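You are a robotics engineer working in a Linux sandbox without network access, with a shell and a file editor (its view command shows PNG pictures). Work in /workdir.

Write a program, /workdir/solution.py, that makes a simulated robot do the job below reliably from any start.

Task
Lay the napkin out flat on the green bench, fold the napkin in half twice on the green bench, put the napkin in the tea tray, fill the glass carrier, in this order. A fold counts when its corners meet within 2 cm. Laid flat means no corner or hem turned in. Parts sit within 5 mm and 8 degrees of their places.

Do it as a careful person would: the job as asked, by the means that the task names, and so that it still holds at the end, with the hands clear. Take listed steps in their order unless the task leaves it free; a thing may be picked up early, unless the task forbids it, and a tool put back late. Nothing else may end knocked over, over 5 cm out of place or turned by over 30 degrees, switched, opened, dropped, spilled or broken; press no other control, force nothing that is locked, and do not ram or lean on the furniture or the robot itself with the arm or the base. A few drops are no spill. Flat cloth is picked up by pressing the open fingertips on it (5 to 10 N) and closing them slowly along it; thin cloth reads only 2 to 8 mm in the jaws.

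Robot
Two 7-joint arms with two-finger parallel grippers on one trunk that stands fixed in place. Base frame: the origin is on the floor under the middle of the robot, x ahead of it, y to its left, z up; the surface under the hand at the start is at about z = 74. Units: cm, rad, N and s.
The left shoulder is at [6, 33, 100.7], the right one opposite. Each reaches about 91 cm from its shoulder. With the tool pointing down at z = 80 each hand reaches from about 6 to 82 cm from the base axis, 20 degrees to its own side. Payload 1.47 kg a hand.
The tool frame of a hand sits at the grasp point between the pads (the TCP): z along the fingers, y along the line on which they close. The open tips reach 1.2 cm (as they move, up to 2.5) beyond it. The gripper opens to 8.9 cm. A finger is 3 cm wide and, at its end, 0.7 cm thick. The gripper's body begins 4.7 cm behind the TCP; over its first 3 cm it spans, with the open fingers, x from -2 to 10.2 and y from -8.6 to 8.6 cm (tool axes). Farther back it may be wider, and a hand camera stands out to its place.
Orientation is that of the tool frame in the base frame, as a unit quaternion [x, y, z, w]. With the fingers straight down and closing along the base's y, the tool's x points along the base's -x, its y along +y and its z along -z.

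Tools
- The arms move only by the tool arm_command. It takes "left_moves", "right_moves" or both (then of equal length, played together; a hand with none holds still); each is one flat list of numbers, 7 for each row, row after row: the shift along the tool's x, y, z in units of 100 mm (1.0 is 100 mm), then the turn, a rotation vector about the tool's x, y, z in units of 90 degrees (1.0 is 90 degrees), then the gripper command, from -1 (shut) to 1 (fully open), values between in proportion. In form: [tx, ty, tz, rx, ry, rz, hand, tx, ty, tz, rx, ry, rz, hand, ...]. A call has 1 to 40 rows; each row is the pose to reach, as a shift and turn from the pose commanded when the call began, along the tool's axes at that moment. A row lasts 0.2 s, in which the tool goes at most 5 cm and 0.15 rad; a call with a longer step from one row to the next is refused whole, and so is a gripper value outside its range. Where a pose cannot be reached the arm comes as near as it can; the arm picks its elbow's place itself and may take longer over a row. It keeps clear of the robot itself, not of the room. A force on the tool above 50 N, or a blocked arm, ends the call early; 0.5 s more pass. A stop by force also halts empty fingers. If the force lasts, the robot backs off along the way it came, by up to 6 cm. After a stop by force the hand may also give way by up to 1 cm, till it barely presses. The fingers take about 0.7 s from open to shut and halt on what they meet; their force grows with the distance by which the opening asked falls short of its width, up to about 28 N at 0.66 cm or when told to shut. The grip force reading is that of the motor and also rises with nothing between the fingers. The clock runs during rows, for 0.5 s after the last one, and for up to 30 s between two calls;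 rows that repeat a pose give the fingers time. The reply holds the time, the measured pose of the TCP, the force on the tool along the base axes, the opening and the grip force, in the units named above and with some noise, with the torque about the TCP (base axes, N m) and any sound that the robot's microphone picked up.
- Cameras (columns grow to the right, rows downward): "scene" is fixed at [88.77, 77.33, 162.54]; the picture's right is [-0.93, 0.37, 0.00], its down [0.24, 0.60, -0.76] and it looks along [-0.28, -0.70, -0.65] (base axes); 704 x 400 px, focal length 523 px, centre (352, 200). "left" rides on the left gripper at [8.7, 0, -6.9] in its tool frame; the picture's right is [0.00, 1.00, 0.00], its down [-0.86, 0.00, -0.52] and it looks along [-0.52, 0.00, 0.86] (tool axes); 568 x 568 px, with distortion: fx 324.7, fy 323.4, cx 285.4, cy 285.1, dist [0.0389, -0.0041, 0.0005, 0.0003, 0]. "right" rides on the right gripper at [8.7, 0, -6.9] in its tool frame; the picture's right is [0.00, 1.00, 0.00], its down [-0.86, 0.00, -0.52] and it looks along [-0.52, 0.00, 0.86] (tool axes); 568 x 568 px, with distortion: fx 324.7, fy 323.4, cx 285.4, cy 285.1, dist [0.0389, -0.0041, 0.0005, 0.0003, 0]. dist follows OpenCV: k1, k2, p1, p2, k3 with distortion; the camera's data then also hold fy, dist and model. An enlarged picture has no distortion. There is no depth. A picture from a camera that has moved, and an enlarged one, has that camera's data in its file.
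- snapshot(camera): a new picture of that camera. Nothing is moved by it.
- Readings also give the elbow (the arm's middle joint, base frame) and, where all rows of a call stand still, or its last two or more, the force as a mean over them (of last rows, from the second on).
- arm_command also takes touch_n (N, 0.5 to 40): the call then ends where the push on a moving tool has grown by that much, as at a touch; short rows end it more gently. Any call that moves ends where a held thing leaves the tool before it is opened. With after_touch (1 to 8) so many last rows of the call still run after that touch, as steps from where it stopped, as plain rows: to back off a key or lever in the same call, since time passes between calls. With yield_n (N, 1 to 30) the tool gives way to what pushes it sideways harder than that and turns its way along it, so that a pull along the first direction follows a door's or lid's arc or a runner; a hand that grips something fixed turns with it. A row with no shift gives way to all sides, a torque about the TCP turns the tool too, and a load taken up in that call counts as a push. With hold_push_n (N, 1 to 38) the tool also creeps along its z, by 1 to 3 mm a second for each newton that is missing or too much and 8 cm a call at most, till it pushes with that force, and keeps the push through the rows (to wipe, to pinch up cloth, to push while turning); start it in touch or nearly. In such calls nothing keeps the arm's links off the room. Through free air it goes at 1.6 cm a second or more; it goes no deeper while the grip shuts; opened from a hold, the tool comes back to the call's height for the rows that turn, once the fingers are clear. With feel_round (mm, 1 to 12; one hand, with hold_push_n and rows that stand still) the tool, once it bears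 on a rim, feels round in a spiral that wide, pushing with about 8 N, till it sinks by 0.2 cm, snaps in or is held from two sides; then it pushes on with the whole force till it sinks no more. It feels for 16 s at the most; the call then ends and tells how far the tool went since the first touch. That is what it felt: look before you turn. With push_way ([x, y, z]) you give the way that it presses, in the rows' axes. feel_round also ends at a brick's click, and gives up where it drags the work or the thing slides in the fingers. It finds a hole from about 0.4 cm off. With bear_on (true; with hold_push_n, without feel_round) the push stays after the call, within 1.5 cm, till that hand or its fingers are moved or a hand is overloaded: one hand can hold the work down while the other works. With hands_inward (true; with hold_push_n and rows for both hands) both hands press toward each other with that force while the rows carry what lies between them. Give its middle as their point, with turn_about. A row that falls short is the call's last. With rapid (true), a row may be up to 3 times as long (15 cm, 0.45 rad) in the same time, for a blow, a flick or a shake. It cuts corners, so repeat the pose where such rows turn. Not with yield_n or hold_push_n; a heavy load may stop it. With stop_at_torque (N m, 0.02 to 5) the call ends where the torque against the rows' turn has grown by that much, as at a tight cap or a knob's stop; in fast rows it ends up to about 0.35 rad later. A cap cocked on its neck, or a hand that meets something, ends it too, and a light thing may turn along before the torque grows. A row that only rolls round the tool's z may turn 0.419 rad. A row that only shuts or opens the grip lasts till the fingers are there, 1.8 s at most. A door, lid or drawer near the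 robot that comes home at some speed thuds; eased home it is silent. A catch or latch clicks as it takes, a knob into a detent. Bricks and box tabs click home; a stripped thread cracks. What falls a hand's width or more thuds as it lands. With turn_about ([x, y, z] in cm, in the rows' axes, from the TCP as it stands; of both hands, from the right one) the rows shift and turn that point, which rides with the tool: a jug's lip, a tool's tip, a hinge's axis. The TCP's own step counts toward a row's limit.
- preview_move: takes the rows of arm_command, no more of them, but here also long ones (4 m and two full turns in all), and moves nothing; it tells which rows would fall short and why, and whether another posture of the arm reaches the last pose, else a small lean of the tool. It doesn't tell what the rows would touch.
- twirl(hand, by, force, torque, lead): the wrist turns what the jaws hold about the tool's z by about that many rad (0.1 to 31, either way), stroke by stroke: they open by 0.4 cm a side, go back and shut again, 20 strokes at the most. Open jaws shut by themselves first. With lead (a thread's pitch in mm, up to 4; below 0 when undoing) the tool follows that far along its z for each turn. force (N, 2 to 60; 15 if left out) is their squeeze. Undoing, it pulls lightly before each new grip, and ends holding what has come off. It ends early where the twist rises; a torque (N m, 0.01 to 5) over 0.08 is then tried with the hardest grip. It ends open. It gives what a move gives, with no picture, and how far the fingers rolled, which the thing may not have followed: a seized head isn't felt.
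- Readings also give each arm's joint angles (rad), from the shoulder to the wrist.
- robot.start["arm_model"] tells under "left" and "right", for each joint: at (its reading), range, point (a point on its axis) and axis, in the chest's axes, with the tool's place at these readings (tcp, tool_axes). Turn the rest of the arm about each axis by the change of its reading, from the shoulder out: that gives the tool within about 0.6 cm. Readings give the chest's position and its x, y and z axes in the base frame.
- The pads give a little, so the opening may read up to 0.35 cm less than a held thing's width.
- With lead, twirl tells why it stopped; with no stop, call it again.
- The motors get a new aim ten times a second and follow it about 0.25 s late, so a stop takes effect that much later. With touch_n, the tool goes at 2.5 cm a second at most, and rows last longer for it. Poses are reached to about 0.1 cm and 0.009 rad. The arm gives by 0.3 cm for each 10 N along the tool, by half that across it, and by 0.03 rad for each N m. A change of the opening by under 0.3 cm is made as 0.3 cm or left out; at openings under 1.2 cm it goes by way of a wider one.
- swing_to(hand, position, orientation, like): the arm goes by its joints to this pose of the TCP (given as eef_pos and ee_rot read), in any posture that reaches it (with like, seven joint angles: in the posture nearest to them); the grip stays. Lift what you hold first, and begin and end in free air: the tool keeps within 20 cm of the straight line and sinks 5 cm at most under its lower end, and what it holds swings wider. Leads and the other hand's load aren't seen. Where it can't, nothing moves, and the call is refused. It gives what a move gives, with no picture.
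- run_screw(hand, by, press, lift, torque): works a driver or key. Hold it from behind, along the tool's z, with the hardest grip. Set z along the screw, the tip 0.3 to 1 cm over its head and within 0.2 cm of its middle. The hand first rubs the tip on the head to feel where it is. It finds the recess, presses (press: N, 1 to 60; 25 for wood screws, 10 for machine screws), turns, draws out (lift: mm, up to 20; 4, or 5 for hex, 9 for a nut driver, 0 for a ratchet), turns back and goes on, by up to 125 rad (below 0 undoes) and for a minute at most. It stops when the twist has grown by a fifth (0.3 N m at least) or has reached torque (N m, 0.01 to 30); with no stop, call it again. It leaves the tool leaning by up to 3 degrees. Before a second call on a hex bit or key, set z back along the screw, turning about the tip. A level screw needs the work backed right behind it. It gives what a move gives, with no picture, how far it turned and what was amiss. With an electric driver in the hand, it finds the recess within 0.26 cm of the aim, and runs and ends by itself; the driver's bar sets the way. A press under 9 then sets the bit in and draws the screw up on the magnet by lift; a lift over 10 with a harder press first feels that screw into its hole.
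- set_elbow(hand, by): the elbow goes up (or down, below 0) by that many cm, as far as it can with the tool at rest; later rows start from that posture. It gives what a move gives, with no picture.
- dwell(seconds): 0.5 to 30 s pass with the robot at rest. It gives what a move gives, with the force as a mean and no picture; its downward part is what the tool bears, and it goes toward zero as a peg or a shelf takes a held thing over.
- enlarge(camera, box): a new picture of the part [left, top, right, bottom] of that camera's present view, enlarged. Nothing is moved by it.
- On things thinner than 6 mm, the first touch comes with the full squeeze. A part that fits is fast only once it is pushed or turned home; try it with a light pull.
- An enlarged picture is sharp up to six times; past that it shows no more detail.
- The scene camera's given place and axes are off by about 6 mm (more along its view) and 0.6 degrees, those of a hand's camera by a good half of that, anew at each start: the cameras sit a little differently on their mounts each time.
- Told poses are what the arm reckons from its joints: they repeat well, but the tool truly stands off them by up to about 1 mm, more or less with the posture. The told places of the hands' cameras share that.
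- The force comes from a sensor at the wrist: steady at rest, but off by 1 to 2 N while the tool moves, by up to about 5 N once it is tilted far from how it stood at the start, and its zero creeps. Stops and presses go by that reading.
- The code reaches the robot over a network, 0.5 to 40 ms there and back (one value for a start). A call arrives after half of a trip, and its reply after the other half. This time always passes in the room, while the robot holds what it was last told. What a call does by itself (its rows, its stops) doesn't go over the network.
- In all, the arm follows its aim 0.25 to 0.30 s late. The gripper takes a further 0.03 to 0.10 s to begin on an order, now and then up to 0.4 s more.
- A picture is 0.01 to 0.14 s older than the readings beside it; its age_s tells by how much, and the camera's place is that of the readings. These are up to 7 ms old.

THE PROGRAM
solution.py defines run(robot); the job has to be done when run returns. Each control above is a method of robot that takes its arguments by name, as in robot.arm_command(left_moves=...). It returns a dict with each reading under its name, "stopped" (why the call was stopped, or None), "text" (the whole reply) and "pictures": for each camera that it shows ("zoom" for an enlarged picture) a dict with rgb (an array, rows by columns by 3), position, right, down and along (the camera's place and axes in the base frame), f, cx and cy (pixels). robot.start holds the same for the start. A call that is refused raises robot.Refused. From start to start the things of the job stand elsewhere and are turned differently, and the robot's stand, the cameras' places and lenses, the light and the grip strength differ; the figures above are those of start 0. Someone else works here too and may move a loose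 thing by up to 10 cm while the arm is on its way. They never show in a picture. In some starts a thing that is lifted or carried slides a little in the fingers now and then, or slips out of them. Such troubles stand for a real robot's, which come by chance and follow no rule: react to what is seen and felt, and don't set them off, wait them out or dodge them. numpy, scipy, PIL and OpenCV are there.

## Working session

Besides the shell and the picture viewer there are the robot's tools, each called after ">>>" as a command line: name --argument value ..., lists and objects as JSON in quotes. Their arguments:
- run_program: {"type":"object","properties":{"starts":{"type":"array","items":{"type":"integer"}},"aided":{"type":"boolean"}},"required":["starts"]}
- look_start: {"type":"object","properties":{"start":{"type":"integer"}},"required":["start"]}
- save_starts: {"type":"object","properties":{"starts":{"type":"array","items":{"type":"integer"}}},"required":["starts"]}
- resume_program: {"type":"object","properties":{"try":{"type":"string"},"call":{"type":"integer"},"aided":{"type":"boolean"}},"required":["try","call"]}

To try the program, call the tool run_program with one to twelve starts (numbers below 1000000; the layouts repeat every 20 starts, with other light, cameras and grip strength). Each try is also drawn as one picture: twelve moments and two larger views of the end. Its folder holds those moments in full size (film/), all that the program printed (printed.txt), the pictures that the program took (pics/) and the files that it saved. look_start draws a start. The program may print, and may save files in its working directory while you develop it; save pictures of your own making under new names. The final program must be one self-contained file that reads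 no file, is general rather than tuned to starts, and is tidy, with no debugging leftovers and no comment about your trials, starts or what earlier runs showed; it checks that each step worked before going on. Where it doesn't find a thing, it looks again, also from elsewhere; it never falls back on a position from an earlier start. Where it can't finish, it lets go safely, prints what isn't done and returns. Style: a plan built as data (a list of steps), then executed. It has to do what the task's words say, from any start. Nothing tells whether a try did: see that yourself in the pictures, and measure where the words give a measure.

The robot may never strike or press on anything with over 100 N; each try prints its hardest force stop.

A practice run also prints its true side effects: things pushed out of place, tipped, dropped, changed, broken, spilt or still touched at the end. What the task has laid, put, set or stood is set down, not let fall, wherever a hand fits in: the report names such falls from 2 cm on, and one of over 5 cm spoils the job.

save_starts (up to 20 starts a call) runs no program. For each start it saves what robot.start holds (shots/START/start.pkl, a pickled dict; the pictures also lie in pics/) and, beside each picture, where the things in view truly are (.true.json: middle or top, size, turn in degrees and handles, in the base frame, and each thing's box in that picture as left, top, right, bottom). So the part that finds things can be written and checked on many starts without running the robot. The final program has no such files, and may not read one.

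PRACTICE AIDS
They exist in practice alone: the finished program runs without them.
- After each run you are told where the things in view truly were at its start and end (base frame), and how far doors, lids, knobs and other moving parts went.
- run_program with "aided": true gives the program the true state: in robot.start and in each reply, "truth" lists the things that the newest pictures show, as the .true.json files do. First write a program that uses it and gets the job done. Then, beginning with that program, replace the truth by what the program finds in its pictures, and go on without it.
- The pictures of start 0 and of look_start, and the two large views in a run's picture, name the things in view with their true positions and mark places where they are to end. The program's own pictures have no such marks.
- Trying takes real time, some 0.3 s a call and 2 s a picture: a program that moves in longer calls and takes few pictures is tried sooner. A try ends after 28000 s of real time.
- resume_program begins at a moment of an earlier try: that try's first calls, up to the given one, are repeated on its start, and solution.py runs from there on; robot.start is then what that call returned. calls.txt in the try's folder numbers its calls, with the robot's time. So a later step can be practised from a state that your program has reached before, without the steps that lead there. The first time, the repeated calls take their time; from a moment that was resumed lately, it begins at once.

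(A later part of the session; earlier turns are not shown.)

```bash
cd /workdir; cat parts/p6_bench.py parts/p7_pinch.py
```

```text
# ---------------------------------------------------------------- what stands where
class Bench:
    """Finds the things on the bench and remembers where they were last seen."""

    def __init__(self, arms):
        self.arms = arms
        self.napkin = self.tray = self.carrier = None
        self.glasses = []           # those that stand on the bench
        self.filled = set()         # the rings of the carrier that hold one
        self.front = 0.0            # x of the bench's front edge
        self.strays = []            # where the last view seemed to show a glass out of place

    def posts(self, without=None):
        """Everything that a hand must keep clear of, as upright cylinders."""
        posts = [(*glass, GLASS_RADIUS, GLASS_RIM) for glass in self.glasses if glass is not without]
        posts += [(*ring, FLOOR_RADIUS, RING_HEIGHT + WIRE) for ring in ring_places(self.carrier)]
        posts += [(*ring_places(self.carrier)[ring], GLASS_RADIUS, GLASS_RIM + SEAT) for ring in self.filled]
        posts.append((*self.carrier[:2], 1.5, HANDLE_TOP - 0.3))
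        corners = square(self.tray[:2], self.tray[2], TRAY_HALF - 0.4)
        for a, b in zip(corners, np.roll(corners, 1, 0)):
            posts += [(*point, 0.55, TRAY_RIM) for point in np.linspace(a, b, 26)[1:-1]]
        return np.array(posts)

    def surface(self, xy):
        """The height of what lies under a place."""
        return TRAY_FLOOR if square_distance(xy, self.tray[:2], self.tray[2], TRAY_HALF) < 0 else BENCH

    def view_pose(self, hand, centre, height, yaw):
        """The pose, if any, that has the camera this high over a place and the fingers beside it."""
        for tilt in (16, 22, 10, 4):
            pose = Pose(0, 0, 0, yaw, *(-tilt * unit(yaw)))
            eye = at_height(centre + 0.01 * height * (tilt - 16) * unit(yaw), BENCH + height)
            pose = Pose(*(eye - pose.axes @ CAMERA), yaw, *pose.lean)
            if within_reach(hand, pose):
                return pose
        return None

    def view(self, hand, centre, height, yaws):
        """Look down on a place, from the first of the yaws that the arm reaches, else from nearer."""
        arms, other = self.arms, HANDS[hand == "left"]
        if not arms.holds(other) and norm(arms.pose(other).xy - centre) < 28:
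            arms.park(other)
        for back, yaw in itertools.product(range(0, 30, 3), yaws):
            pose = self.view_pose(hand, centre - back * unit(bearing(hand, centre)), height, yaw)
            if pose is None or arms.holds(other) and gap_between({hand: pose, other: arms.pose(other)}) < 6:
                continue
            if arms.travel({hand: pose.but(grip=0.0) if arms.holds(hand) else pose}):
                return arms.look(hand)
        raise Failure("no view of the bench could be reached")

    def handy_yaws(self, hand, yaws=(90, 180, 270)):
        return sorted(yaws, key=lambda yaw: abs(yaw - self.arms.pose(hand).yaw))

    def survey(self):
        """Find everything from several sides, and from that the errors of the hands' cameras."""
        scene = View(self.arms.robot.start["pictures"]["scene"])
        middle = np.array([50.0, -15.0])
        cloth = Cloth(Map(scene, middle, 45, BENCH + 2, cell=0.25))
        self.napkin = cloth.centre if cloth.found else middle
        tray, carrier = find_tray(scene, middle, 70), find_carrier(scene, middle, 45)
        tray = self.napkin - (0, 30) if tray is None else tray[:2]
        carrier = self.napkin + (0, 30) if carrier is None else carrier[:2]
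        trace("scene", self.napkin, tray, carrier)  # DBG
        self.arms.aside["right"] = tray[1] - 4
        beside = np.array([(self.front_in(scene, self.napkin) + carrier[0]) / 2, carrier[1]])
        tour = [("left", beside, 36, 45), ("left", carrier, 24, 150), ("left", beside, 36, 260)]
        turns = self.handy_yaws("right", (70, 270))
        tour += [("right", tray, 42, turns[0]), ("right", (tray + self.napkin) / 2, 30, 180),
                 ("right", self.napkin + (0, 6), 45, turns[1])]
        search = [("left", np.array([x, y]), 45, 180) for x, y in ((33, 15), (33, 0), (58, 20), (58, 0))]
        search += [("right", np.array([x, y]), 45, 180) for x, y in ((45, -55), (58, -35), (45, -15))]
        views = []
        for count, (hand, centre, height, yaw) in enumerate(tour + search, 1):
            views.append((hand, self.view(hand, centre, height, [yaw, 180])))
            if count >= len(tour) and self.take_stock(views):
                return
        raise Failure("the tray, the carrier or the glasses were not found")

    def take_stock(self, views):
        """Calibrate the cameras on these views and note what they show. True if nothing is missing."""
        self.arms.mounts = calibrate([(hand, view, landmarks(view, view.place[:2])) for hand, view in views])
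        views = [View(view.picture, self.arms.mounts[hand]) for hand, view in views]
        trays, carriers = ([pose for view in views if (pose := find(view, view.place[:2], 35)) is not None]
                           for find in (find_tray, find_carrier))
        if not trays or not carriers:
            return False
        if any(norm(pose[:2] - poses[0][:2]) > 2 for poses in (trays, carriers) for pose in poses):
            raise Moved("things were moved while they were looked at")
        self.tray = trays[0]
        self.note_carrier(carriers[0])
        seen = np.reshape([glass for view in views for glass in find_glasses(view, view.place[:2], 35)
                           if norm(glass - ring_places(self.carrier)).min() > 4.5], (-1, 2))
        self.glasses = []
        for glass in seen:
            same = seen[norm(seen - glass) < 1]
            if len(same) > 1 and all(norm(glass - known) > 4 for known in self.glasses):
                self.glasses.append(same.mean(0))
        self.front = min(self.front_in(view, view.place[:2]) for view in views)
        trace("stock", self.arms.mounts, "rms %.3f" % calibrate.rms, self.tray, self.carrier, self.glasses, self.front)  # DBG
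        return len(self.glasses) + len(self.filled) >= 4

    def front_in(self, view, near):
        """The least x at which a view shows the green bench."""
        chart = Map(view, near, 40, cell=0.5)
        green = ndimage.binary_opening(bare_bench(chart), iterations=2)
        return chart.grid[largest_patch(green, green)][:, 0].min(initial=near[0])

    def note_carrier(self, pose):
        """Note the carrier's pose, with its rings numbered as before. Returns whether it has stayed put."""
        old = pose if self.carrier is None else self.carrier
        self.carrier = np.array([*pose[:2], old[2] + wrap(pose[2] - old[2], 90)])
        return norm(ring_places(self.carrier) - ring_places(old)).max() < 2

    def shows_stray_glass(self, view):
        """Follow the tray and the carrier in a view. Returns whether it seems to show a glass in a new place."""
        near = view.place[:2]
        tray, carrier = find_tray(view, near), find_carrier(view, near, 35)
        if tray is not None and norm(tray[:2] - self.tray[:2]) > 0.6:
            trace("   tray now", tray, self.tray)  # DBG
            self.tray = tray
        if carrier is not None and 1.5 < norm(carrier[:2] - self.carrier[:2]) < 15:
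            trace("   carrier now", carrier, self.carrier)  # DBG
            self.note_carrier(carrier)
        known, before = np.vstack([*self.glasses, ring_places(self.carrier)]), self.strays
        # Seen aslant, the foot of a glass can pass for its mouth.
        self.strays = [glass for glass in find_glasses(view, near, 35)
                       if 1.5 + 0.2 * norm(glass - near) < norm(glass - known).min() < 12]
        if self.strays: trace("   strays", self.strays, near)  # DBG
        if any(norm(glass - other) < 1.5 for glass in self.strays for other in before):
            raise Moved("a glass has been moved")
        return bool(self.strays)

    def see_napkin(self, hand="right", whole=True, height=45.0, z=BENCH + 0.2):
        """The napkin as seen from above, whole if it can be."""
        best = None
        for attempt, shift in enumerate([(0, 0), (0, 0), (8, 0), (-8, 0), (0, -20), (0, 20)]):
            order = np.roll(self.handy_yaws(hand), -attempt)
            view = self.view(hand, self.napkin + shift, height + 3 * min(attempt, 2), order)
            if self.shows_stray_glass(view) and attempt == 0:
                continue
            cloth = Cloth(Map(view, view.place[:2], 40, z, cell=0.2))
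            if cloth.found:
                self.napkin = (cloth.outline.min(0) + cloth.outline.max(0)) / 2
                cloth = Cloth(Map(view, self.napkin, 28, z), self.front + 1.5)
                trace_cloth(cloth)  # DBG
                if cloth.found and (cloth.whole or not whole):
                    return cloth
                if cloth.found and best is not None:
                    return max(best, cloth, key=lambda seen: seen.area)
                best = cloth if cloth.found else None
        raise Failure("the napkin was not found")

    def see_both_ways(self, height=42.0, z=BENCH + 0.2):
        """The napkin from above with the hand turned two opposite ways, so that the camera's errors cancel."""
        views = [self.view("right", self.napkin, height, [yaw]) for yaw in self.handy_yaws("right", (90, 270))]
        cloths = [Cloth(Map(view, self.napkin, 26, z), self.front + 1.5) for view in views]
        if not all(cloth.found for cloth in cloths):
            raise Failure("the napkin is no longer where it lay")
        for cloth in cloths: trace_cloth(cloth, "both")  # DBG
        return cloths

    def free_spot(self):
        """The centre and turn at which the flat napkin has most room and is well in reach."""
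        posts = self.posts()
        nearest = max(32.0, self.front + 3.0) + NAPKIN / 2
        margins = posts[:, 2] + 0.8 * (posts[:, 3] > TRAY_RIM)

        def merit(spot):
            room = (square_distance(posts[:, :2], spot[:2], spot[2], NAPKIN / 2) - margins).min()
            return min(room, 2 + 0.2 * (room - 2)) - 0.1 * (spot[0] - nearest) - 0.04 * abs(spot[2])

        spots = itertools.product(nearest + np.arange(0, 4, 1.5),
                                  np.arange(self.tray[1] + 24, self.tray[1] + 48, 0.25), range(-10, 11, 2))
        spot = max(map(np.array, spots), key=merit)
        return spot[:2], spot[2]


# ---------------------------------------------------------------- pinching cloth
PINCH = 3.2                         # opening of the jaws for a pinch at a corner: a wider pleat turns the hem in
SPREAD = 0.6                        # the jaws open this much wider to draw the pleat flat again
ALONG, INSIDE = 2.2, 1.6            # the middle of that pinch: along one hem, and in from it
LEANS = sorted(range(-42, 43, 7), key=abs)


@dataclass(eq=False)
class Hold:
    """How a hand takes the napkin: its pose with the open fingertips on the cloth."""
    pose: Pose
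    cost: float = 0.0
    tip: Tip = None
    way: float = None       # heading of the finger that moves; None if both close on the middle

    def outward(self, pose):
        """The way in which the moving finger opens when the hand is at a pose."""
        return np.zeros(2) if self.way is None else unit(self.way + pose.yaw - self.pose.yaw)

    def with_jaws(self, pose, grip):
        """A pose with the jaws opened or shut."""
        return pose.but(xy=pose.xy + self.outward(pose) * (grip - pose.grip) / 2, grip=grip)

    def carried_to(self, pose):
        """The hold after the shut hand has carried it to a pose."""
        turn, pose = pose.yaw - self.pose.yaw, self.with_jaws(pose, self.pose.grip)
        tip = replace(self.tip, xy=pose.tip[:2] + turned(self.tip.xy - self.pose.tip[:2], turn),
                      hems=tuple(hem + turn for hem in self.tip.hems))
        return Hold(pose, 0.0, tip, self.way + turn)


class Fingers:
    """Pinches pleats in the napkin, and lets them go again."""

    def __init__(self, arms, bench):
        self.arms, self.bench = arms, bench

    def pressing(self, hand, xy, yaw, grip, leans=LEANS, play=2.0):
        """The most upright hold, if any, with both fingertips on the bench or in the tray and room for the hand."""
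        posts, holds, tray = self.bench.posts(), [], self.bench.tray
        fingers = xy + np.linspace(-0.5, 0.5, 5)[:, None] * (grip + 1.4) * unit(yaw + 90)
        outside = square_distance(fingers, tray[:2], tray[2], TRAY_HALF)
        if outside.min() < 0 and outside.max() > -1:
            return None
        yaw = bearing(hand, xy) + (yaw - bearing(hand, xy)) % 360
        for lean in leans:
            pose = Pose(0, 0, 0, yaw, *(lean * unit(yaw)), grip).over(0, self.bench.surface(xy)).tip_at(xy)
            ends = [pose.but(xy=pose.xy + side * play * unit(yaw + 90)) for side in (1, -1)]
            if len(holds) < 3 and all(within_reach(hand, end) for end in ends + [pose.over(6)]):
                room = clearance(pose, posts)
                holds.append(Hold(pose, abs(lean) / 20 + 2 * max(0.0, 1.0 - room) if room > 0.25 else np.inf))
        best = min(holds, key=lambda hold: hold.cost, default=None)
        return best if best and np.isfinite(best.cost) else None

    def options(self, hand, tip):
        """The ways for a hand to pinch a tip, with the jaws closing along one of its hems."""
        holds, wider = [], 0.0 if tip.is_corner or tip.missing is not None else 1.3
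        for side, turn in itertools.product((0, 1), (90, 270)):
            hem = tip.hems[side]
            xy = tip.xy + (ALONG + EXP["inset"] + 0.8 * wider) * unit(hem) + INSIDE * unit(hem + 90 - 180 * side)
            hold = self.pressing(hand, xy, hem + 180 + turn, PINCH + wider)
            if hold:
                cost = hold.cost + abs(hold.pose.yaw - 150) / 400 + 2 * tip.cramped[side]
                holds.append(Hold(hold.pose, cost, tip, hem + 180))
        return holds

    def aim(self, hand, hold):
        """The hold corrected by a close look, or None if the cloth is no longer there."""
        cloth = Cloth(Map(self.arms.look(hand), hold.tip.xy, 12, BENCH + 0.2, cell=0.06))
        trace_cloth(cloth, "aim", [hold.tip.xy, hold.pose.tip[:2]])  # DBG
        if not cloth.found:
            return None
        tips = [tip for tip in cloth.tips() if tip.is_corner
                and norm(tip.xy - hold.tip.xy) < (2.5 if tip.match > 0.9 else 1.2)]
        places = np.array([tip.xy for tip in tips]) if tips else cloth.outline
        shift = places[norm(places - hold.tip.xy).argmin()] - hold.tip.xy
        trace("   aim", hand, shift, [round(t.match, 2) for t in tips])  # DBG
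        if norm(shift) > 2.5:
            return None
        if not tips:        # an edge that stands off the bench shows aside
            shift = shift * (0.0 if hold.tip.is_corner else 0.5)
        aimed = replace(hold, tip=replace(hold.tip, xy=hold.tip.xy + shift),
                        pose=hold.pose.but(xy=hold.pose.xy + shift))
        return aimed if clearance(aimed.pose, self.bench.posts()) > 0.15 else hold

    def approach(self, holds):
        """Bring the hands over their holds."""
        return self.arms.travel({hand: hold.pose.over(5.5) for hand, hold in holds.items()})

    def pinch(self, holds, push=7.0):
        """Press the fingertips on the cloth, close them and lift a little. Returns the holds that took."""
        arms = self.arms
        if not arms.move({hand: hold.pose.raised(1.4) for hand, hold in holds.items()},
                         {**{hand: hold.pose.raised(0.05) for hand, hold in holds.items()}, "step": 0.5}):
            down = {hand: arms.pose(hand) for hand in holds}
            shut = {hand: holds[hand].with_jaws(pose, 0.0) for hand, pose in down.items()}
            arms.move({**down, "rows": 3}, {**shut, "rows": 4}, hold_push_n=push)
        arms.move({hand: arms.pose(hand).raised(2.5) for hand in holds}, step=1.5)
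        trace("   lifted", [arms.width(h) for h in holds])  # DBG
        return self.still_held(holds)

    def still_held(self, holds):
        return {hand: hold for hand, hold in holds.items() if self.arms.holds(hand)}

    def iron(self, holds, pull=0.0):
        """Press the pleats on the bench and open the fingers on them, which draws them flat; then pull."""
        arms = self.arms
        arms.move({hand: arms.pose(hand).over(0.1, self.bench.surface(arms.pose(hand).tip[:2])) for hand in holds},
                  step=0.8)
        down = {hand: arms.pose(hand) for hand in holds}
        spread = {hand: hold.with_jaws(down[hand], hold.pose.grip + SPREAD).but(z=down[hand].z - 0.25)
                  for hand, hold in holds.items()}
        pulled = {hand: pose.but(xy=pose.xy + pull * holds[hand].outward(pose)) for hand, pose in spread.items()}
        arms.move({**down, "rows": 2}, {**spread, "rows": 4}, {**pulled, "step": 0.9}, hold_push_n=4)
        trace("   ironed", [(arms.pose(h).z, arms.force(h)) for h in holds])  # DBG
        arms.move({hand: arms.pose(hand).over(5) for hand in holds}, step=2.0)

    def stroke(self, strokes, push=4.0):
        """Press shut fingers on the cloth and slide it, each hand from one place to another."""
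        poses = {}
        for hand, (start, end) in strokes.items():
            holds = [self.pressing(hand, start, yaw, 0.0) for yaw in range(0, 360, 30)]
            holds = [hold for hold in holds if hold and clearance(hold.pose.tip_at(end), self.bench.posts()) > 0.25]
            if holds:
                poses[hand] = min(holds, key=lambda hold: hold.cost + abs(hold.pose.yaw - 150) / 100).pose
        trace("   stroke", {h: (strokes[h][1] - strokes[h][0], p.numbers[3:6]) for h, p in poses.items()})  # DBG
        arms = self.arms
        if poses and arms.travel({hand: pose.over(4) for hand, pose in poses.items()}):
            if not arms.move({hand: pose.raised(1.4) for hand, pose in poses.items()},
                             {**{hand: pose.raised(0.05) for hand, pose in poses.items()}, "step": 0.5}):
                down = {hand: arms.pose(hand) for hand in poses}
                arms.move({**down, "rows": 3}, {**{hand: pose.tip_at(strokes[hand][1]) for hand, pose in down.items()},
                                                "step": 0.8}, hold_push_n=push)
                trace("   stroked", [arms.force(h) for h in poses])  # DBG
            arms.move({hand: arms.pose(hand).raised(3) for hand in poses}, step=1.5)

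    def give_up(self):
        """Lower whatever cloth is still held as far as there is room, and let it go."""
        arms, low = self.arms, {}
        for hand in filter(arms.holds, HANDS):
            pose, posts = arms.pose(hand), self.bench.posts()
            low[hand] = next((pose.over(height) for height in (1, 3, 6, 10, 15)
                              if clearance(pose.over(height).but(grip=3), posts) > 1), pose)
        if low:
            arms.move(low, step=3.0)
            arms.move({**{hand: arms.pose(hand).but(grip=3.0) for hand in low}, "rows": 2})
```

```bash
cd /workdir; cat parts/p8_napkin.py
```

```text
# ---------------------------------------------------------------- laying the napkin out
BACK = 0.7          # a hand lands this far inward, so that the cloth outside its fingers is not turned under


@dataclass
class Lay:
    """A way to lay the napkin down: the holds, the heading of the drag and the hands' yaws in it."""
    holds: dict
    cost: float
    by_hem: bool = False    # whether the holds are the two ends of one hem
    way: float = None
    yaws: dict = None


def are_neighbours(a, b):
    """Whether two tips look like the two ends of one hem."""
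    return (a.missing is not None and b.missing is not None
            or a.is_corner and b.is_corner and sum(a.stripes + b.stripes) % 2 == 1
            and 20 < norm(a.xy - b.xy) < NAPKIN + 2.5)


def shared_hem(tip, other):
    """Which hem of a corner leads to its neighbour: by the stripes, or else by the way that it points."""
    if tip.missing is None and sum(tip.stripes) == 1:
        return tip.stripes.index(sum(other.stripes) // 2)
    return min((0, 1), key=lambda side: abs(wrap(heading(other.xy - tip.xy) - tip.hems[side])))


class Spreader:
    """Lifts the napkin by the best corners in sight and drags it down onto the bench, till it lies flat."""

    def __init__(self, arms, bench):
        self.arms, self.bench, self.fingers = arms, bench, Fingers(arms, bench)
        self.held = {}              # the holds that hands still have
        self.failed = []            # where a pinch came to nothing
        self.used = []              # where the hands let go after the last lay by a hem
        self.repeats = 0            # how often in a row that hem was used
        self.flings = 0             # how often the napkin was laid down since it was last let go
        self.centre, self.turn = None, 0.0

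    def lay_flat(self):
        self.held, smoothed = {}, False
        for attempt in range(EXP["tries"]):
            free = "left" if "right" in self.held else "right"
            cloth = self.bench.see_napkin(free, whole=not self.held)
            self.centre, self.turn = self.bench.free_spot()
            dump_state(self, cloth)  # DBG
            if smoothed and cloth.stray() < (0.9 if attempt < 10 else 1.1):
                return cloth
            if DBG["t"] > EXP["until"]: break  # DBG
            smoothed = not smoothed and not self.held and cloth.area > 0.88 * NAPKIN ** 2
            if smoothed:
                self.square_up(cloth)
                continue
            lay = self.choose(cloth)
            if self.held and self.flings < EXP["flings"] and not (lay and lay.by_hem):
                self.lay_by_one()
            elif lay and self.flings < 7 and all(lay.holds.get(hand) is self.held[hand] for hand in self.held):
                self.take_and_lay(lay)
            elif self.held:
                self.let_go(self.held)
            else:
                raise Failure("no part of the napkin is in reach")
        raise Failure("the napkin did not come to lie flat")

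    def let_go(self, hands, pull=0.0):
        self.fingers.iron({hand: self.held.pop(hand) for hand in list(hands)}, pull)
        self.flings *= bool(self.held)

    def note_holds(self):
        self.held = {hand: hold.carried_to(self.arms.pose(hand))
                     for hand, hold in self.fingers.still_held(self.held).items()}

    def take_and_lay(self, lay):
        new = {hand: hold for hand, hold in lay.holds.items() if hand not in self.held}
        self.repeats = self.repeats + 1 if self.is_used(lay.holds) else 1
        reached = self.fingers.approach(new)
        aimed = {hand: self.fingers.aim(hand, hold) if reached else None for hand, hold in new.items()}
        if None not in aimed.values():
            self.held.update(self.fingers.pinch(aimed))
        self.note_holds()
        self.failed += [hold.pose.xy for hand, hold in new.items() if hand not in self.held
                        and (aimed[hand] is None or None not in aimed.values())]
        if len(self.held) == len(lay.holds):
            self.failed, self.used = [], []
            if len(lay.holds) == 1 or not self.lay_by_two(replace(lay, holds=self.held)) and self.held:
                self.lay_by_one()
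            self.bench.napkin = self.centre

    def square_up(self, cloth):
        """Press on the corners, two at a time, and draw them out to those of a square."""
        tips = cloth.corners()
        corners = np.array([tip.xy for tip in tips])
        centre = corners.mean(0)
        turn = wrap(heading(corners - centre) - (135, 225, 315, 45)).mean()
        ahead = np.clip((self.centre - centre) @ unit(turn), -5, 5)
        goals = square(centre + ahead * unit(turn), turn, NAPKIN / 2 + 0.3)
        inward = square(0, turn, -1) * [[1.1 if tip.missing < 0.9 else 2.4] for tip in tips]
        for ends, way in [((0, 1), turn + 180), ((3, 2), turn)][::-1 if ahead > 0 else 1]:
            self.fingers.stroke({hand: (corners[end] + inward[end], goals[end] + inward[end] + 0.2 * unit(way))
                                 for hand, end in zip(HANDS, ends)})
            corners, ahead = corners + ahead * unit(turn), 0.0

    def is_used(self, holds):
        return all(any(norm(hold.tip.xy - place) < 9 for place in self.used) for hold in holds.values())

    def pairs(self, cloth):
        """Pairs of tips to lift the napkin by, each with a price; a tip and None for one hand."""
        own = [hold.tip for hold in self.held.values()]
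        tips = own + [tip for tip in cloth.tips() if all(norm(tip.xy - other.xy) > 9 for other in own)]
        if cloth.area > 0.72 * NAPKIN ** 2:
            corners = [next((tip for tip in own if norm(tip.xy - corner.xy) < 7), corner)
                       for corner in cloth.corners()]
            for a, b in zip(corners, np.roll(corners, 1)):
                alike = a.is_corner and b.is_corner and sum(a.stripes + b.stripes) % 2 == 0
                doubts = [-1.0 if 0.7 < (tip.missing or 0.0) < 1.6 else tip.doubt for tip in (a, b)]
                if are_neighbours(a, b):
                    yield sum(doubts) + 2 * alike + max(0.0, 32 - norm(a.xy - b.xy)) / 2, a, b
        for a, b in itertools.product([tip for tip in tips if tip.is_corner or tip in own], tips + cloth.edges()):
            apart = norm(a.xy - b.xy)
            if are_neighbours(a, b):
                yield 2 + a.doubt + b.doubt + max(0.0, 32 - apart) / 3, a, b
            elif 25 < apart < 48:
                yield 16 + a.doubt + b.doubt / 2 + max(0.0, 36 - apart) / 3 + b.opening / 30, a, b
        for tip in [] if own else tips + cloth.edges():
            yield 30 + (tip.doubt if tip.is_corner else 20 - norm(tip.xy - cloth.centre) / 3), tip, None

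    def choose(self, cloth):
        """The cheapest lay that the arms can do, or None."""
        best = Lay({}, np.inf)
        for price, a, b in sorted(self.pairs(cloth), key=lambda pair: pair[0]):
            for ends in ((a, b), (b, a)):
                tips = {hand: tip for hand, tip in zip(HANDS, ends) if tip is not None}
                kept = {hand: hold for hand, hold in self.held.items() if tips[hand] is hold.tip}
                cost = price + 4 * ("right" not in tips) + 5 * (len(kept) < len(self.held))
                if b is not None:
                    swing = abs(wrap(heading(ends[0].xy - ends[1].xy) - 90))
                    cost += swing / 60 if swing < 150 else np.inf
                if cost >= best.cost:
                    continue
                options = [[kept[hand]] if hand in kept else self.fingers.options(hand, tip)
                           for hand, tip in tips.items()]
                lays = [self.priced(dict(zip(tips, holds)), cost, cloth) for holds in itertools.product(*options)]
                for lay in sorted(lays, key=lambda lay: lay.cost):
                    if lay.cost < best.cost and (b is None or self.path(lay)):
                        best = lay
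        if best.holds: trace("holds", best.cost, best.way, "hem" if best.by_hem else "any", {h: (k.tip.xy, round(k.tip.match, 2), k.tip.stripes, k.pose.numbers[3:6].round(), round(k.way)) for h, k in best.holds.items()}, best.yaws)  # DBG
        return best if best.holds else None

    def priced(self, holds, cost, cloth):
        """The lay that goes with some holds. Jaws that close across the hem would crease all of it."""
        cost += sum(hold.cost + sum(3 for place in self.failed if norm(hold.pose.xy - place) < 2)
                    for hold in holds.values()) + 1.5 * self.repeats * self.is_used(holds)
        if len(holds) == 1:
            return Lay(holds, cost)
        left, right = (holds[hand].tip for hand in HANDS)
        across, by_hem = 90 + wrap(heading(left.xy - right.xy) - 90), are_neighbours(left, right)
        inward = (cloth.centre - left.xy) @ unit(across - 90) > 0
        if by_hem and shared_hem(left, right) != shared_hem(right, left):
            inward = shared_hem(left, right) == 0
        way, yaws = self.turn + 180 * inward, {}
        for hand, tip, other, side in zip(HANDS, (left, right), (right, left), (1, -1)):
            turn = self.turn + 90 - across
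            if by_hem:      # the corner's own hem turns into the line between the hands
                turn += wrap(heading(other.xy - tip.xy) - tip.hems[shared_hem(tip, other)])
            wanted = holds[hand].pose.yaw + turn
            limits = bearing(hand, self.centre + 13 * side * unit(self.turn + 90)) + np.array([42, 318])
            yaws[hand] = float(np.clip(wanted, *limits))
            cost += (abs(wanted - yaws[hand]) + abs(wrap(yaws[hand] - self.turn, 180))) / 30 + abs(turn) / 300
        return Lay(holds, cost, by_hem, way, yaws)

    def path(self, lay, span=None):
        """The stops that lift the napkin by two holds and those that lay it down; None if there is no way."""
        holds, way, line = lay.holds, lay.way, self.turn + 90
        shut = {hand: hold.with_jaws(hold.pose, 0.0) for hand, hold in holds.items()}
        left, right = (shut[hand].tip[:2] for hand in HANDS)
        span = span or float(np.clip(norm(left - right) - 1.0, 20.0, 28.0))
        outside = np.array([turned(holds[hand].tip.xy - shut[hand].tip[:2], lay.yaws[hand] - shut[hand].yaw)
                            for hand in HANDS]) * lay.by_hem
        ahead, aside = np.clip(outside @ unit(way), 1.5, 4.0), -outside.mean(0) @ unit(line)
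        length = 30.0 - ahead.mean() if lay.by_hem else 30.0
        offsets = {hand: side * span / 2 * unit(line) + (ahead.mean() - gap) * unit(way)
                   for hand, side, gap in zip(HANDS, (1, -1), ahead)}

        def poses(middle, height, turn=0.0, yaws=lay.yaws):
            return {hand: tips_pose(hand, middle + turned(offset, turn), height, yaws[hand])
                    for hand, offset in offsets.items()}

        for shift in sorted(np.arange(-3, 5, 0.5), key=abs):
            end = self.centre + (NAPKIN / 2 - ahead.mean()) * unit(way) + (aside - shift) * unit(line)
            landing = {hand: self.landing(hand, holds[hand], end + offsets[hand], lay.yaws[hand]) for hand in holds}
            if None not in landing.values():
                break
        else:
            return None
        run = next((run for run in range(40, 26, -1) if (end - run * unit(way))[0] > 24 and all(
            within_reach(*entry) for entry in poses(end - run * unit(way), length + 3).items())), None)
        if run is None:
            return None
        rise = [{hand: leant_to_reach(hand, pose.over(12)) for hand, pose in shut.items()}]
        for share in (0.33, 0.66, 1):
            rise.append(poses(between((left + right) / 2, self.centre + aside * unit(line), share),
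                              min(length + 5, between(18, 1.6 * length, share)),
                              (1 - share) * wrap(heading(left - right) - line),
                              {hand: between(shut[hand].yaw, lay.yaws[hand], share) for hand in holds}))
        # The hanging napkin is swung outward and drawn back fast, so that its lower hem lands trailing.
        swing = ((run, length + 3, max(2, round((run - 14) / 8.5))), (run - 11, length + 2, 1),
                 (0.6 * run - 1, length - 9, 1), (0.2 * run + 5, 12, 1))
        down = [{**poses(end - rest * unit(way), height), "rows": rows, "step": 14.8}
                for rest, height, rows in swing]
        landed = {hand: pose.over(0.6).but(xy=pose.xy - BACK * holds[hand].outward(pose))
                  for hand, pose in landing.items()}
        down += [{**{hand: pose.over(4) for hand, pose in landing.items()}, "step": 2.5}, {**landed, "step": 1.2}]
        opened = {hand: hold.pose for hand, hold in holds.items()}
        coming = [{**opened, hand: leant_to_reach(hand, opened[hand].over(height))}
                  for hand in HANDS for height in (6, 18) if holds[HANDS[hand == "left"]] in self.held.values()
                  and hand not in self.held]
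        if min(gap_between(stop) for stop in [opened, shut, *coming, *rise, down[0], landed]) < 2.0:
            return None
        self.run = run  # DBG
        return rise, down

    def landing(self, hand, hold, xy, yaw):
        """The pose, if any, in which a shut hand can press its pleat on the bench at xy and open."""
        opened = hold.with_jaws(Pose(*xy, 0, yaw, grip=0.0), hold.pose.grip + SPREAD)
        room = self.fingers.pressing(hand, opened.xy, yaw, opened.grip)
        fits = room and abs(room.pose.yaw - yaw) < 1 and self.bench.surface(xy) == BENCH
        return hold.with_jaws(room.pose, 0.0) if fits else None

    def lay_by_two(self, lay):
        """Let the napkin hang from both hands, draw it taut and drag it down. False if that went wrong."""
        arms, line = self.arms, unit(self.turn + 90)
        path = self.path(lay)
        done = path is not None and not arms.move(*path[0]) and all(map(arms.holds, HANDS))
        if done:
            arms.move({hand: arms.pose(hand).but(xy=arms.pose(hand).xy + 7 * side * line)
                       for hand, side in zip(HANDS, (1, -1))}, step=1.0, touch_n=2.5)
            taut = (arms.pose("left").tip - arms.pose("right").tip)[:2] @ line
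            trace("   taut", taut, "run", self.run, [arms.width(h) for h in HANDS])  # DBG
            trace_truth("   hung")  # DBG
            rise, down = self.path(lay, float(np.clip(taut - 0.8, 20.0, 31.0))) or path
            done = not arms.move(rise[-1], *down, fast=True) and all(map(arms.holds, HANDS))
            trace_truth("   laid %s" % [arms.pose(h).tip[:2].round(1) for h in HANDS])  # DBG
        self.note_holds()
        if done and lay.by_hem:
            self.used = [hold.tip.xy for hold in self.held.values()]
            self.let_go(HANDS, BACK + 0.8)
        elif done:
            best = max(HANDS, key=lambda hand: self.held[hand].tip.match)
            self.flings += 2
            self.let_go([hand for hand in HANDS if hand != best or not self.held[best].tip.is_corner])
        elif len(self.held) == 2:
            self.fingers.give_up()
            self.held = {}
        return done

    def lay_by_one(self):
        """Let the napkin hang from one hand and drag it down slantwise, for the other hand to take."""
        (hand, hold), = self.held.items()
        arms, side = self.arms, SIDE[hand]
        other, length = HANDS[hand == "left"], 43.5
        way = self.turn + 180 - side * (28 if hand == "right" else 12)
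        end = self.centre + 13.5 * unit(self.turn + 180) + side * (11 if hand == "right" else 6) * unit(self.turn + 90)
        yaw = hold.pose.yaw + wrap(way - hold.tip.outward + (0, 70, -70)[self.flings % 3])
        yaw = np.clip(yaw, *(bearing(hand, end) + np.array([50, 310])))
        self.flings += 1
        run = next((run for run in range(54, 30, -1)
                    if within_reach(hand, tips_pose(hand, end - run * unit(way), length + 1.5, yaw))), 30)
        arms.park(other)
        start = arms.pose(hand)
        stopped = arms.move({hand: leant_to_reach(hand, start.but(z=start.z + 12))},
                            {hand: tips_pose(hand, self.centre, length + 4, yaw)}, step=7.0, fast=True)
        down = [{hand: tips_pose(hand, end - rest * unit(way), height, yaw), "step": step} for rest, height, step
                in ((run, length + 1.5, 11), (run / 2 + 2, length / 2 + 3, 11), (6, 6, 11), (0, 4, 2.5))]
        stopped = stopped or arms.move(*down, fast=True)
        trace_truth("   kite %s run %d" % (self.flings, run))  # DBG
        self.note_holds()
        if stopped:
            self.fingers.give_up()
            self.held = {}
```

```bash
cd /workdir; cat parts/p9_fold.py parts/pa_glasses.py; cat dev/x7.py dev/x9.py
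```

```text
# ---------------------------------------------------------------- folding the napkin and moving it
RUN = 23.0          # length of the drag that lays a fold down


def are_workable(poses):
    return all(within_reach(*entry) for entry in poses.items()) and gap_between(poses) > 4.5


class Folder:
    """Folds the napkin by lifting it at its middle line and drawing it down with both halves trailing."""

    def __init__(self, arms, bench):
        self.arms, self.bench, self.fingers = arms, bench, Fingers(arms, bench)
        self.way = None             # heading from the napkin's middle to its newest fold

    def pinch(self, spots, opening, push, leans=LEANS):
        """Pinch with hands at spots, each a list of choices (xy, yaw), and lift a little."""
        holds = {hand: next(filter(None, (self.fingers.pressing(hand, xy, yaw, opening, leans, 0.0)
                                          for xy, yaw in choices)), None) for hand, choices in spots.items()}
        if None in holds.values() or not self.fingers.approach(holds):
            raise Failure("there is no room to pinch the napkin")
        if len(self.fingers.pinch(holds, push)) < len(holds):
            raise Failure("the pinch did not take")
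        return holds

    def carry(self, *stops, step):
        if self.arms.move(*stops, step=step) or not all(self.arms.holds(hand) for hand in stops[0]):
            raise Failure("the napkin slipped from the fingers or caught on something")

    def drape_poses(self, holds, middle, way, height, lean=0.0):
        """The poses of two hands that hold a fold across a way, with its middle at a place and height."""
        left, right = (holds[hand].pose.tip[:2] for hand in HANDS)
        turn = wrap(way - 90 - heading(left - right))
        half = (norm(left - right) / 2 - 0.15) * unit(way - 90)
        for extra in range(0, 36, 4):
            poses = {hand: tips_pose(hand, middle + SIDE[hand] * half, height, hold.pose.yaw + turn, 0.0,
                                     turned(hold.pose.lean, turn) - lean * unit(way) - (0, extra * (hand == "left")))
                     for hand, hold in holds.items()}
            if are_workable(poses):
                break
        return poses

    def drape(self, holds, end, way):
        """Let the napkin hang from its pleats, then draw it down toward end, flat enough to sweep the hems back."""
        arms, hang = self.arms, (NAPKIN - holds["left"].pose.grip) / 2
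        left, right = (holds[hand].pose.tip[:2] for hand in HANDS)
        self.carry(self.drape_poses(holds, (left + right) / 2, heading(left - right) + 90, hang + 3),
                   self.drape_poses(holds, end - RUN * unit(way), way, hang + 3), step=3.5)
        arms.reading = arms.robot.dwell(seconds=1.0)
        trace_gaps("   hung way %.0f" % way)  # DBG
        self.carry(*(self.drape_poses(holds, end - rest * unit(way), way, height, lean) for rest, height, lean
                     in ((RUN - 1, hang + 1.2, 0), (12, hang - 2.3, 0), (0, 0.6, 8))), step=2.0)
        trace_gaps("   landed")  # DBG
        self.let_go(holds, way, BENCH, holds["left"].pose.grip / 2)

    def let_go(self, hands, way, surface, pleat):
        """Open the jaws a little and draw them off forward, which lays the fold over."""
        poses = {hand: self.arms.pose(hand) for hand in hands}
        opened = {hand: pose.but(grip=3.0).over(0.35, surface).tip_at(pose.tip[:2]) for hand, pose in poses.items()}
        off = {hand: pose.but(xy=pose.xy + pleat * unit(way), z=pose.z + 1.7) for hand, pose in opened.items()}
        self.arms.move({**opened, "rows": 3}, {**off, "step": 1.0},
                       leant_apart({hand: pose.but(z=pose.z + 5) for hand, pose in off.items()}))
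        self.way = way
        self.bench.napkin = np.mean([pose.tip[:2] for pose in poses.values()], 0) - NAPKIN / 4 * unit(way)

    def places(self, points, rows):
        """Where points of the top layer lie, as the mean of two opposite views."""
        weaves = [cloth.weave for cloth in self.bench.see_both_ways()]
        trace("   weaves", [w and (w.rows, w.crossings, w.at((0, 0))) for w in weaves])  # DBG
        weaves = [weave for weave in weaves if weave and np.allclose(weave.rows, rows, rtol=0, atol=(rows[0] < 10, 0))]
        if not weaves:
            raise Failure("the napkin does not lie smooth")
        return np.mean([weave.at(points) for weave in weaves], 0)

    def fold_once(self):
        insides = (2.5, 3.5, 4.5)
        places = self.places([[[(ahead, side * (NAPKIN / 2 - inside)) for ahead in (-3, 0, 3)]
                               for inside in insides] for side in (1, -1)], (10, 10))
        holds = self.pinch({hand: [(middle, heading(far - near) + turn) for near, middle, far in choices]
                            for hand, choices, turn in zip(HANDS, places, (90, 270))}, EXP["open1"], 7)
        centre, turn = self.bench.free_spot()
        self.drape(holds, centre - 14 * unit(turn), turn + 180)
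        trace_fold("fold1", self.bench.see_napkin(height=36, z=BENCH + 0.4), self.way)  # DBG

    def fold_again(self):
        frames = [cloth.frame(self.way) for cloth in self.bench.see_both_ways(36, BENCH + 0.4)]
        middle, turn, size = (np.mean(values, 0) for values in zip(*frames))
        trace("   frames", frames)  # DBG
        spots = {"left": [(middle + (size[0] / 2 - 2.6) * unit(turn), turn - 180)],
                 "right": [(middle - (size[0] / 2 - 2.2) * unit(turn), turn)]}
        holds = self.pinch(spots, EXP["open2"], EXP["push2"], [25])
        self.drape(holds, *self.runway(holds))
        trace_fold("fold2", self.bench.see_napkin(height=30, z=BENCH + 0.6), self.way)  # DBG

    def runway(self, holds):
        """The end and heading of a free drag that points at the tray, square to it if that can be."""
        tray, posts = self.bench.tray, self.bench.posts()
        square_on = wrap(tray[2], 90) + 270
        runs = itertools.product(np.arange(245, 301, 5), np.arange(19, 34, 2), np.arange(-12, 13, 3))
        for way, gap, aside in sorted(runs, key=lambda run: abs(run[0] - square_on) + abs(run[1] - 25) + 2 * abs(run[2])):
            end = tray[:2] - gap * unit(way) + aside * unit(way + 90)
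            swept = (end - np.linspace(-4, RUN, 12)[:, None, None] * unit(way)
                     + np.linspace(-9, 9, 5)[:, None] * unit(way + 90)).reshape(-1, 2)
            if (norm(swept[:, None] - posts[:, :2]) > posts[:, 2]).all() and swept[:, 0].min() > self.bench.front + 1:
                stops = [self.drape_poses(holds, end + ahead * unit(way), way, height, lean)
                         for ahead, height, lean in ((3, 0.6, 8), (-RUN, 17, 0))]
                if (all(map(are_workable, stops)) and norm(stops[1]["left"].lean) < 42
                        and all(clearance(pose.but(grip=3.0), posts) > 0.3 for pose in stops[0].values())):
                    trace("   runway", way, gap, aside, square_on)  # DBG
                    return end, way
        raise Failure("there is no room for the second fold")

    def put_in_tray(self):
        """Take the folded napkin by its fold and draw it over the rim, low, so that its layers stay together."""
        frames = [cloth.frame(self.way) for cloth in self.bench.see_both_ways(32, BENCH + 0.6)]
        middle, turn, size = (np.mean(values, 0) for values in zip(*frames))
        holds = self.pinch({"right": [(middle + (size[0] / 2 - inside) * unit(turn), turn + 270)
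                                      for inside in (1.5, 2.2)]}, 6.0, 9)
        tray, pose = self.bench.tray, holds["right"].pose
        way = turn + wrap(tray[2] - turn, 90)

        def at(ahead, height, lean=0.0):
            return {"right": tips_pose("right", tray[:2] + ahead * unit(way), height, pose.yaw + way - turn, 0.0,
                                       -lean * unit(way))}

        self.carry({"right": pose.but(grip=0.0, xy=pose.xy + 2 * unit(turn)).over(5.5)},
                   at(-12, 5.5), at(1, 5.2), at(5.5, 1.1, 25), step=2.0)
        self.let_go(holds, way, TRAY_FLOOR, 2.2)
        self.bench.napkin = tray[:2]
        trace_fold("tray", self.bench.see_napkin(height=30, z=TRAY_FLOOR + 0.6), self.way)  # DBG


# ---------------------------------------------------------------- filling the carrier
GRIP_HEIGHT = GLASS_RIM - 0.6       # height of the TCP when it holds a standing glass
SEAT = 0.4                          # a glass stands this much higher in the carrier
CARRY = GRIP_HEIGHT + 18.0          # at this height the glass is clear of the carrier's handle


class Loader:
    """Stands the glasses in the rings of the carrier."""

    def __init__(self, arms, bench):
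        self.arms, self.bench = arms, bench
        self.taken = None           # the hand that has a glass, and its pose where it took it

    def grip_pose(self, hand, xy, lean, opening, posts, liked):
        """The cheapest pose round a glass at xy, with its price; it is inf if there is none."""
        best = (np.inf, None)
        for yaw in bearing(hand, xy) + np.arange(30, 331, 6):
            pose = Pose(*xy, GRIP_HEIGHT + abs(lean) / 18, yaw, *(lean * unit(yaw)), opening)
            if within_reach(hand, pose) and within_reach(hand, pose.but(z=pose.z + 6)):
                room = clearance(pose.but(z=pose.z + SEAT), posts)
                price = 3 * max(0.0, 1.2 - room) + abs(yaw - liked) / 200 + norm(xy - SHOULDER[hand][:2]) / 50
                if room > 0.15 and price < best[0]:
                    best = (price, pose)
        return best

    def choose(self):
        """The hand, glass and ring for the next move, and the poses at the glass and at the ring."""
        bench, rings = self.bench, ring_places(self.bench.carrier)
        ring = max(set(range(4)) - bench.filled, key=lambda ring: rings[ring][0])
        for lean, hand in itertools.product((0, -6, 6, -12, 12, -18, 18, -24, 24), HANDS):
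            price, place = self.grip_pose(hand, rings[ring], lean, 6.3, bench.posts(), 180)
            if place is not None:
                price, pick, glass = min(((*self.grip_pose(hand, glass, lean, 7.2, bench.posts(glass), place.yaw),
                                           glass) for glass in bench.glasses), key=lambda entry: entry[0])
                if pick is not None:
                    return hand, glass, ring, pick, place
        raise Failure("no glass and ring are both in reach")

    def load_glass(self):
        hand, glass, ring, pick, place = self.choose()
        trace("glass", hand, glass, ring, pick.numbers, place.numbers)  # DBG
        self.take(hand, glass, pick)
        self.stand(hand, ring, place)

    def over(self, hand, pose):
        return leant_to_reach(hand, pose.but(z=CARRY))

    def lower(self, hand, pose, touch):
        """Go straight down to a pose till something is felt. Returns how far above it the hand stopped."""
        self.arms.move({hand: pose.but(z=pose.z + 6)}, {hand: pose}, step=1.0, touch_n=touch)
        return self.arms.pose(hand).z - pose.z

    def rise(self, hand):
        pose = self.arms.pose(hand)
        self.arms.move({hand: pose.but(z=max(pose.z, GRIP_HEIGHT + 6))}, {hand: self.over(hand, pose)}, step=2.5)

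    def take(self, hand, glass, pose):
        """Look at a glass with the hand turned as it will grip it, so that the camera's errors cancel; lift it."""
        arms, bench = self.arms, self.bench
        seen = find_glasses(bench.view(hand, glass, 30, [pose.yaw, 180]), glass, 8)
        trace("   seen", seen)  # DBG
        if not any(norm(place - glass) < 1.2 for place in seen):
            raise Moved("a glass is no longer where it stood")
        pose = pose.but(xy=min(seen, key=lambda place: norm(place - glass)))
        if not arms.travel({hand: self.over(hand, pose)}) or self.lower(hand, pose, 4) > 0.4:
            raise Failure("the hand did not get round the glass")
        arms.move({hand: pose.but(grip=0.0)})
        self.taken = hand, pose
        trace("   gripped", arms.width(hand), arms.pose(hand).z)  # DBG
        if not 4.7 < arms.width(hand) < 5.9:
            raise Failure("the glass was not gripped")
        bench.glasses = [other for other in bench.glasses if other is not glass]
        self.rise(hand)

    def check_grip(self, hand):
        trace("   carrying", self.arms.width(hand), self.arms.force(hand))  # DBG
        if self.arms.width(hand) < 4.5:
            raise Failure("a glass slipped from the fingers")

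    def stand(self, hand, ring, pose):
        """Lower the glass into a ring till it stands on the carrier's floor, and let it go."""
        arms, bench = self.arms, self.bench
        self.check_grip(hand)
        carrier = find_carrier(bench.view(hand, bench.carrier[:2], 35, [pose.yaw, 180]), bench.carrier[:2], 20)
        trace("   carrier", carrier)  # DBG
        if carrier is None or not bench.note_carrier(carrier):
            raise Moved("the carrier is no longer where it stood")
        pose = pose.but(xy=ring_places(bench.carrier)[ring], z=pose.z + SEAT - 0.6, grip=0.0)
        if not arms.travel({hand: self.over(hand, pose)}):
            raise Failure("the hand did not get over the carrier")
        short = self.lower(hand, pose, 3)
        trace("   lowered", short, arms.force(hand), arms.pose(hand).xy - pose.xy)  # DBG
        self.check_grip(hand)
        if short > 2.8:
            raise Failure("a glass did not go into its ring")
        self.release(hand)
        bench.filled.add(ring)

    def release(self, hand):
        self.arms.move({hand: self.arms.pose(hand).but(grip=6.3), "rows": 3})
        self.taken = None
        self.rise(hand)

    def give_up(self):
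        """Stand a glass that is still held back where it came from."""
        if self.taken:
            hand, pose = self.taken
            if self.arms.holds(hand) and self.arms.pose(hand).z > pose.z + 0.5:
                self.rise(hand)
                pose = pose.but(z=pose.z - 0.5, grip=0.0)
                self.arms.travel({hand: self.over(hand, pose)})
                self.lower(hand, pose, 3)
            self.release(hand)


import os
EXP=dict(stray=1.1,tries=24,until=400,flings=2,high=17.5,open1=4.8,open2=8.2)
def run(robot):
    v=int(os.getcwd().split('start')[-1]); robot=Spy(robot)
    arms=Arms(robot); bench=Bench(arms); S=Spreader(arms,bench); F=Folder(arms,bench); loader=Loader(arms,bench); known=False
    plan=[S.lay_flat,F.fold_once,F.fold_again,F.put_in_tray]; i=0; fails=0
    while fails<8 and not (i==0 and DBG['t']>EXP['until']):
        try:
            if not known: bench.survey(); known=True
            plan[i](); trace('DONE',plan[i].__name__); i=(i+1)%4
            if i==0 and DBG['t']>EXP['until']-130: break
        except Failure as e:
            trace('FAIL',plan[i].__name__,e); fails+=1; S.fingers.give_up()
            if isinstance(e,Moved): known=False
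            else: i=0
    for k in range(7 if v%3==0 else 0):
        try:
            if not known: bench.survey(); known=True
            if len(bench.filled)==4: break
            loader.load_glass()
        except Failure as e:
            trace('FAIL',e); loader.give_up(); known=False
    if v%3==0: bench.view('left',bench.carrier[:2],30,[180])
import os,random
EXP=dict(tries=40,until=480,flings=2,open1=4.8,open2=6.0,push2=9,inset=0.0)
def shear_of(c):
    K=c.weave.at(square(0,0,NAPKIN/2)); return K,norm(K[0]-K[2])-norm(K[1]-K[3])
def unshear(S,c,extra):
    K,s=shear_of(c); ends=(3,1) if s>0 else (0,2); mid=K.mean(0); u=(K-mid)/norm(K-mid)[:,None]
    if abs(s)<0.6: return c
    S.fingers.stroke({h:(K[e]-4.5*u[e],K[e]-(4.5-abs(s)/4-extra)*u[e]) for h,e in zip(HANDS,ends)},6)
    c2=S.bench.see_napkin(); trace('UNSHEAR',extra,s,shear_of(c2)[1] if c2.weave else None,c2.stray()); return c2
def true_up(F,push):
    C=own(); D=norm(C[:,None]-C)+99*np.eye(4); mid=C[:,:2].mean(0); st={}
    for i in range(4):
        j=D[i].argmin()
        if i in F.top:
            h='left' if C[i,1]>mid[1] else 'right'; a=C[i,:2]+2.0*unit(F.way)+2.0*SIDE[h]*unit(F.way+90); st[h]=(a,a+C[j,:2]-C[i,:2])
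    if max(norm(b-a) for a,b in st.values())<0.7: return
    F.fingers.stroke(st,push); trace('TRUEUP',push,F.top,{h:b-a for h,(a,b) in st.items()}); trace_fold('trued',F.bench.see_napkin(height=36,z=BENCH+0.4),F.way)
def run(robot):
    v=int(os.getcwd().split('start')[-1]); robot=Spy(robot); rnd=random.Random(v)
    arms=Arms(robot); bench=Bench(arms); S=Spreader(arms,bench); F=Folder(arms,bench); known=False; fails=0; cyc=0
    while fails<8 and DBG['t']<EXP['until']:
        try:
            if not known: bench.survey(); known=True
            EXP.update(open2=(5.0,6.5,8.2)[(v+cyc)%3],open1=(4.8,3.6)[(v//3+cyc)%2]); trace('EXP',EXP)
            c=S.lay_flat(); trace('DONE lay_flat'); cyc+=1
            if (v+cyc)%2: c=unshear(S,c,rnd.choice([0.4,0.9]))
            C=own(); F.top=[int(i) for i in np.argsort(-C[:,0])[:2]]; trace('FLAT',shear_of(c)[1] if c.weave else None,C.tolist(),F.top)
            F.fold_once()
            if rnd.random()<0.6: true_up(F,rnd.choice([1.5,4]))
            F.fold_again()
            if DBG['t']>EXP['until']-100 or rnd.random()<0.4: F.put_in_tray()
        except Failure as e:
            trace('FAIL',e); fails+=1; S.fingers.give_up(); S.held={}
            if isinstance(e,Moved): known=False
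```

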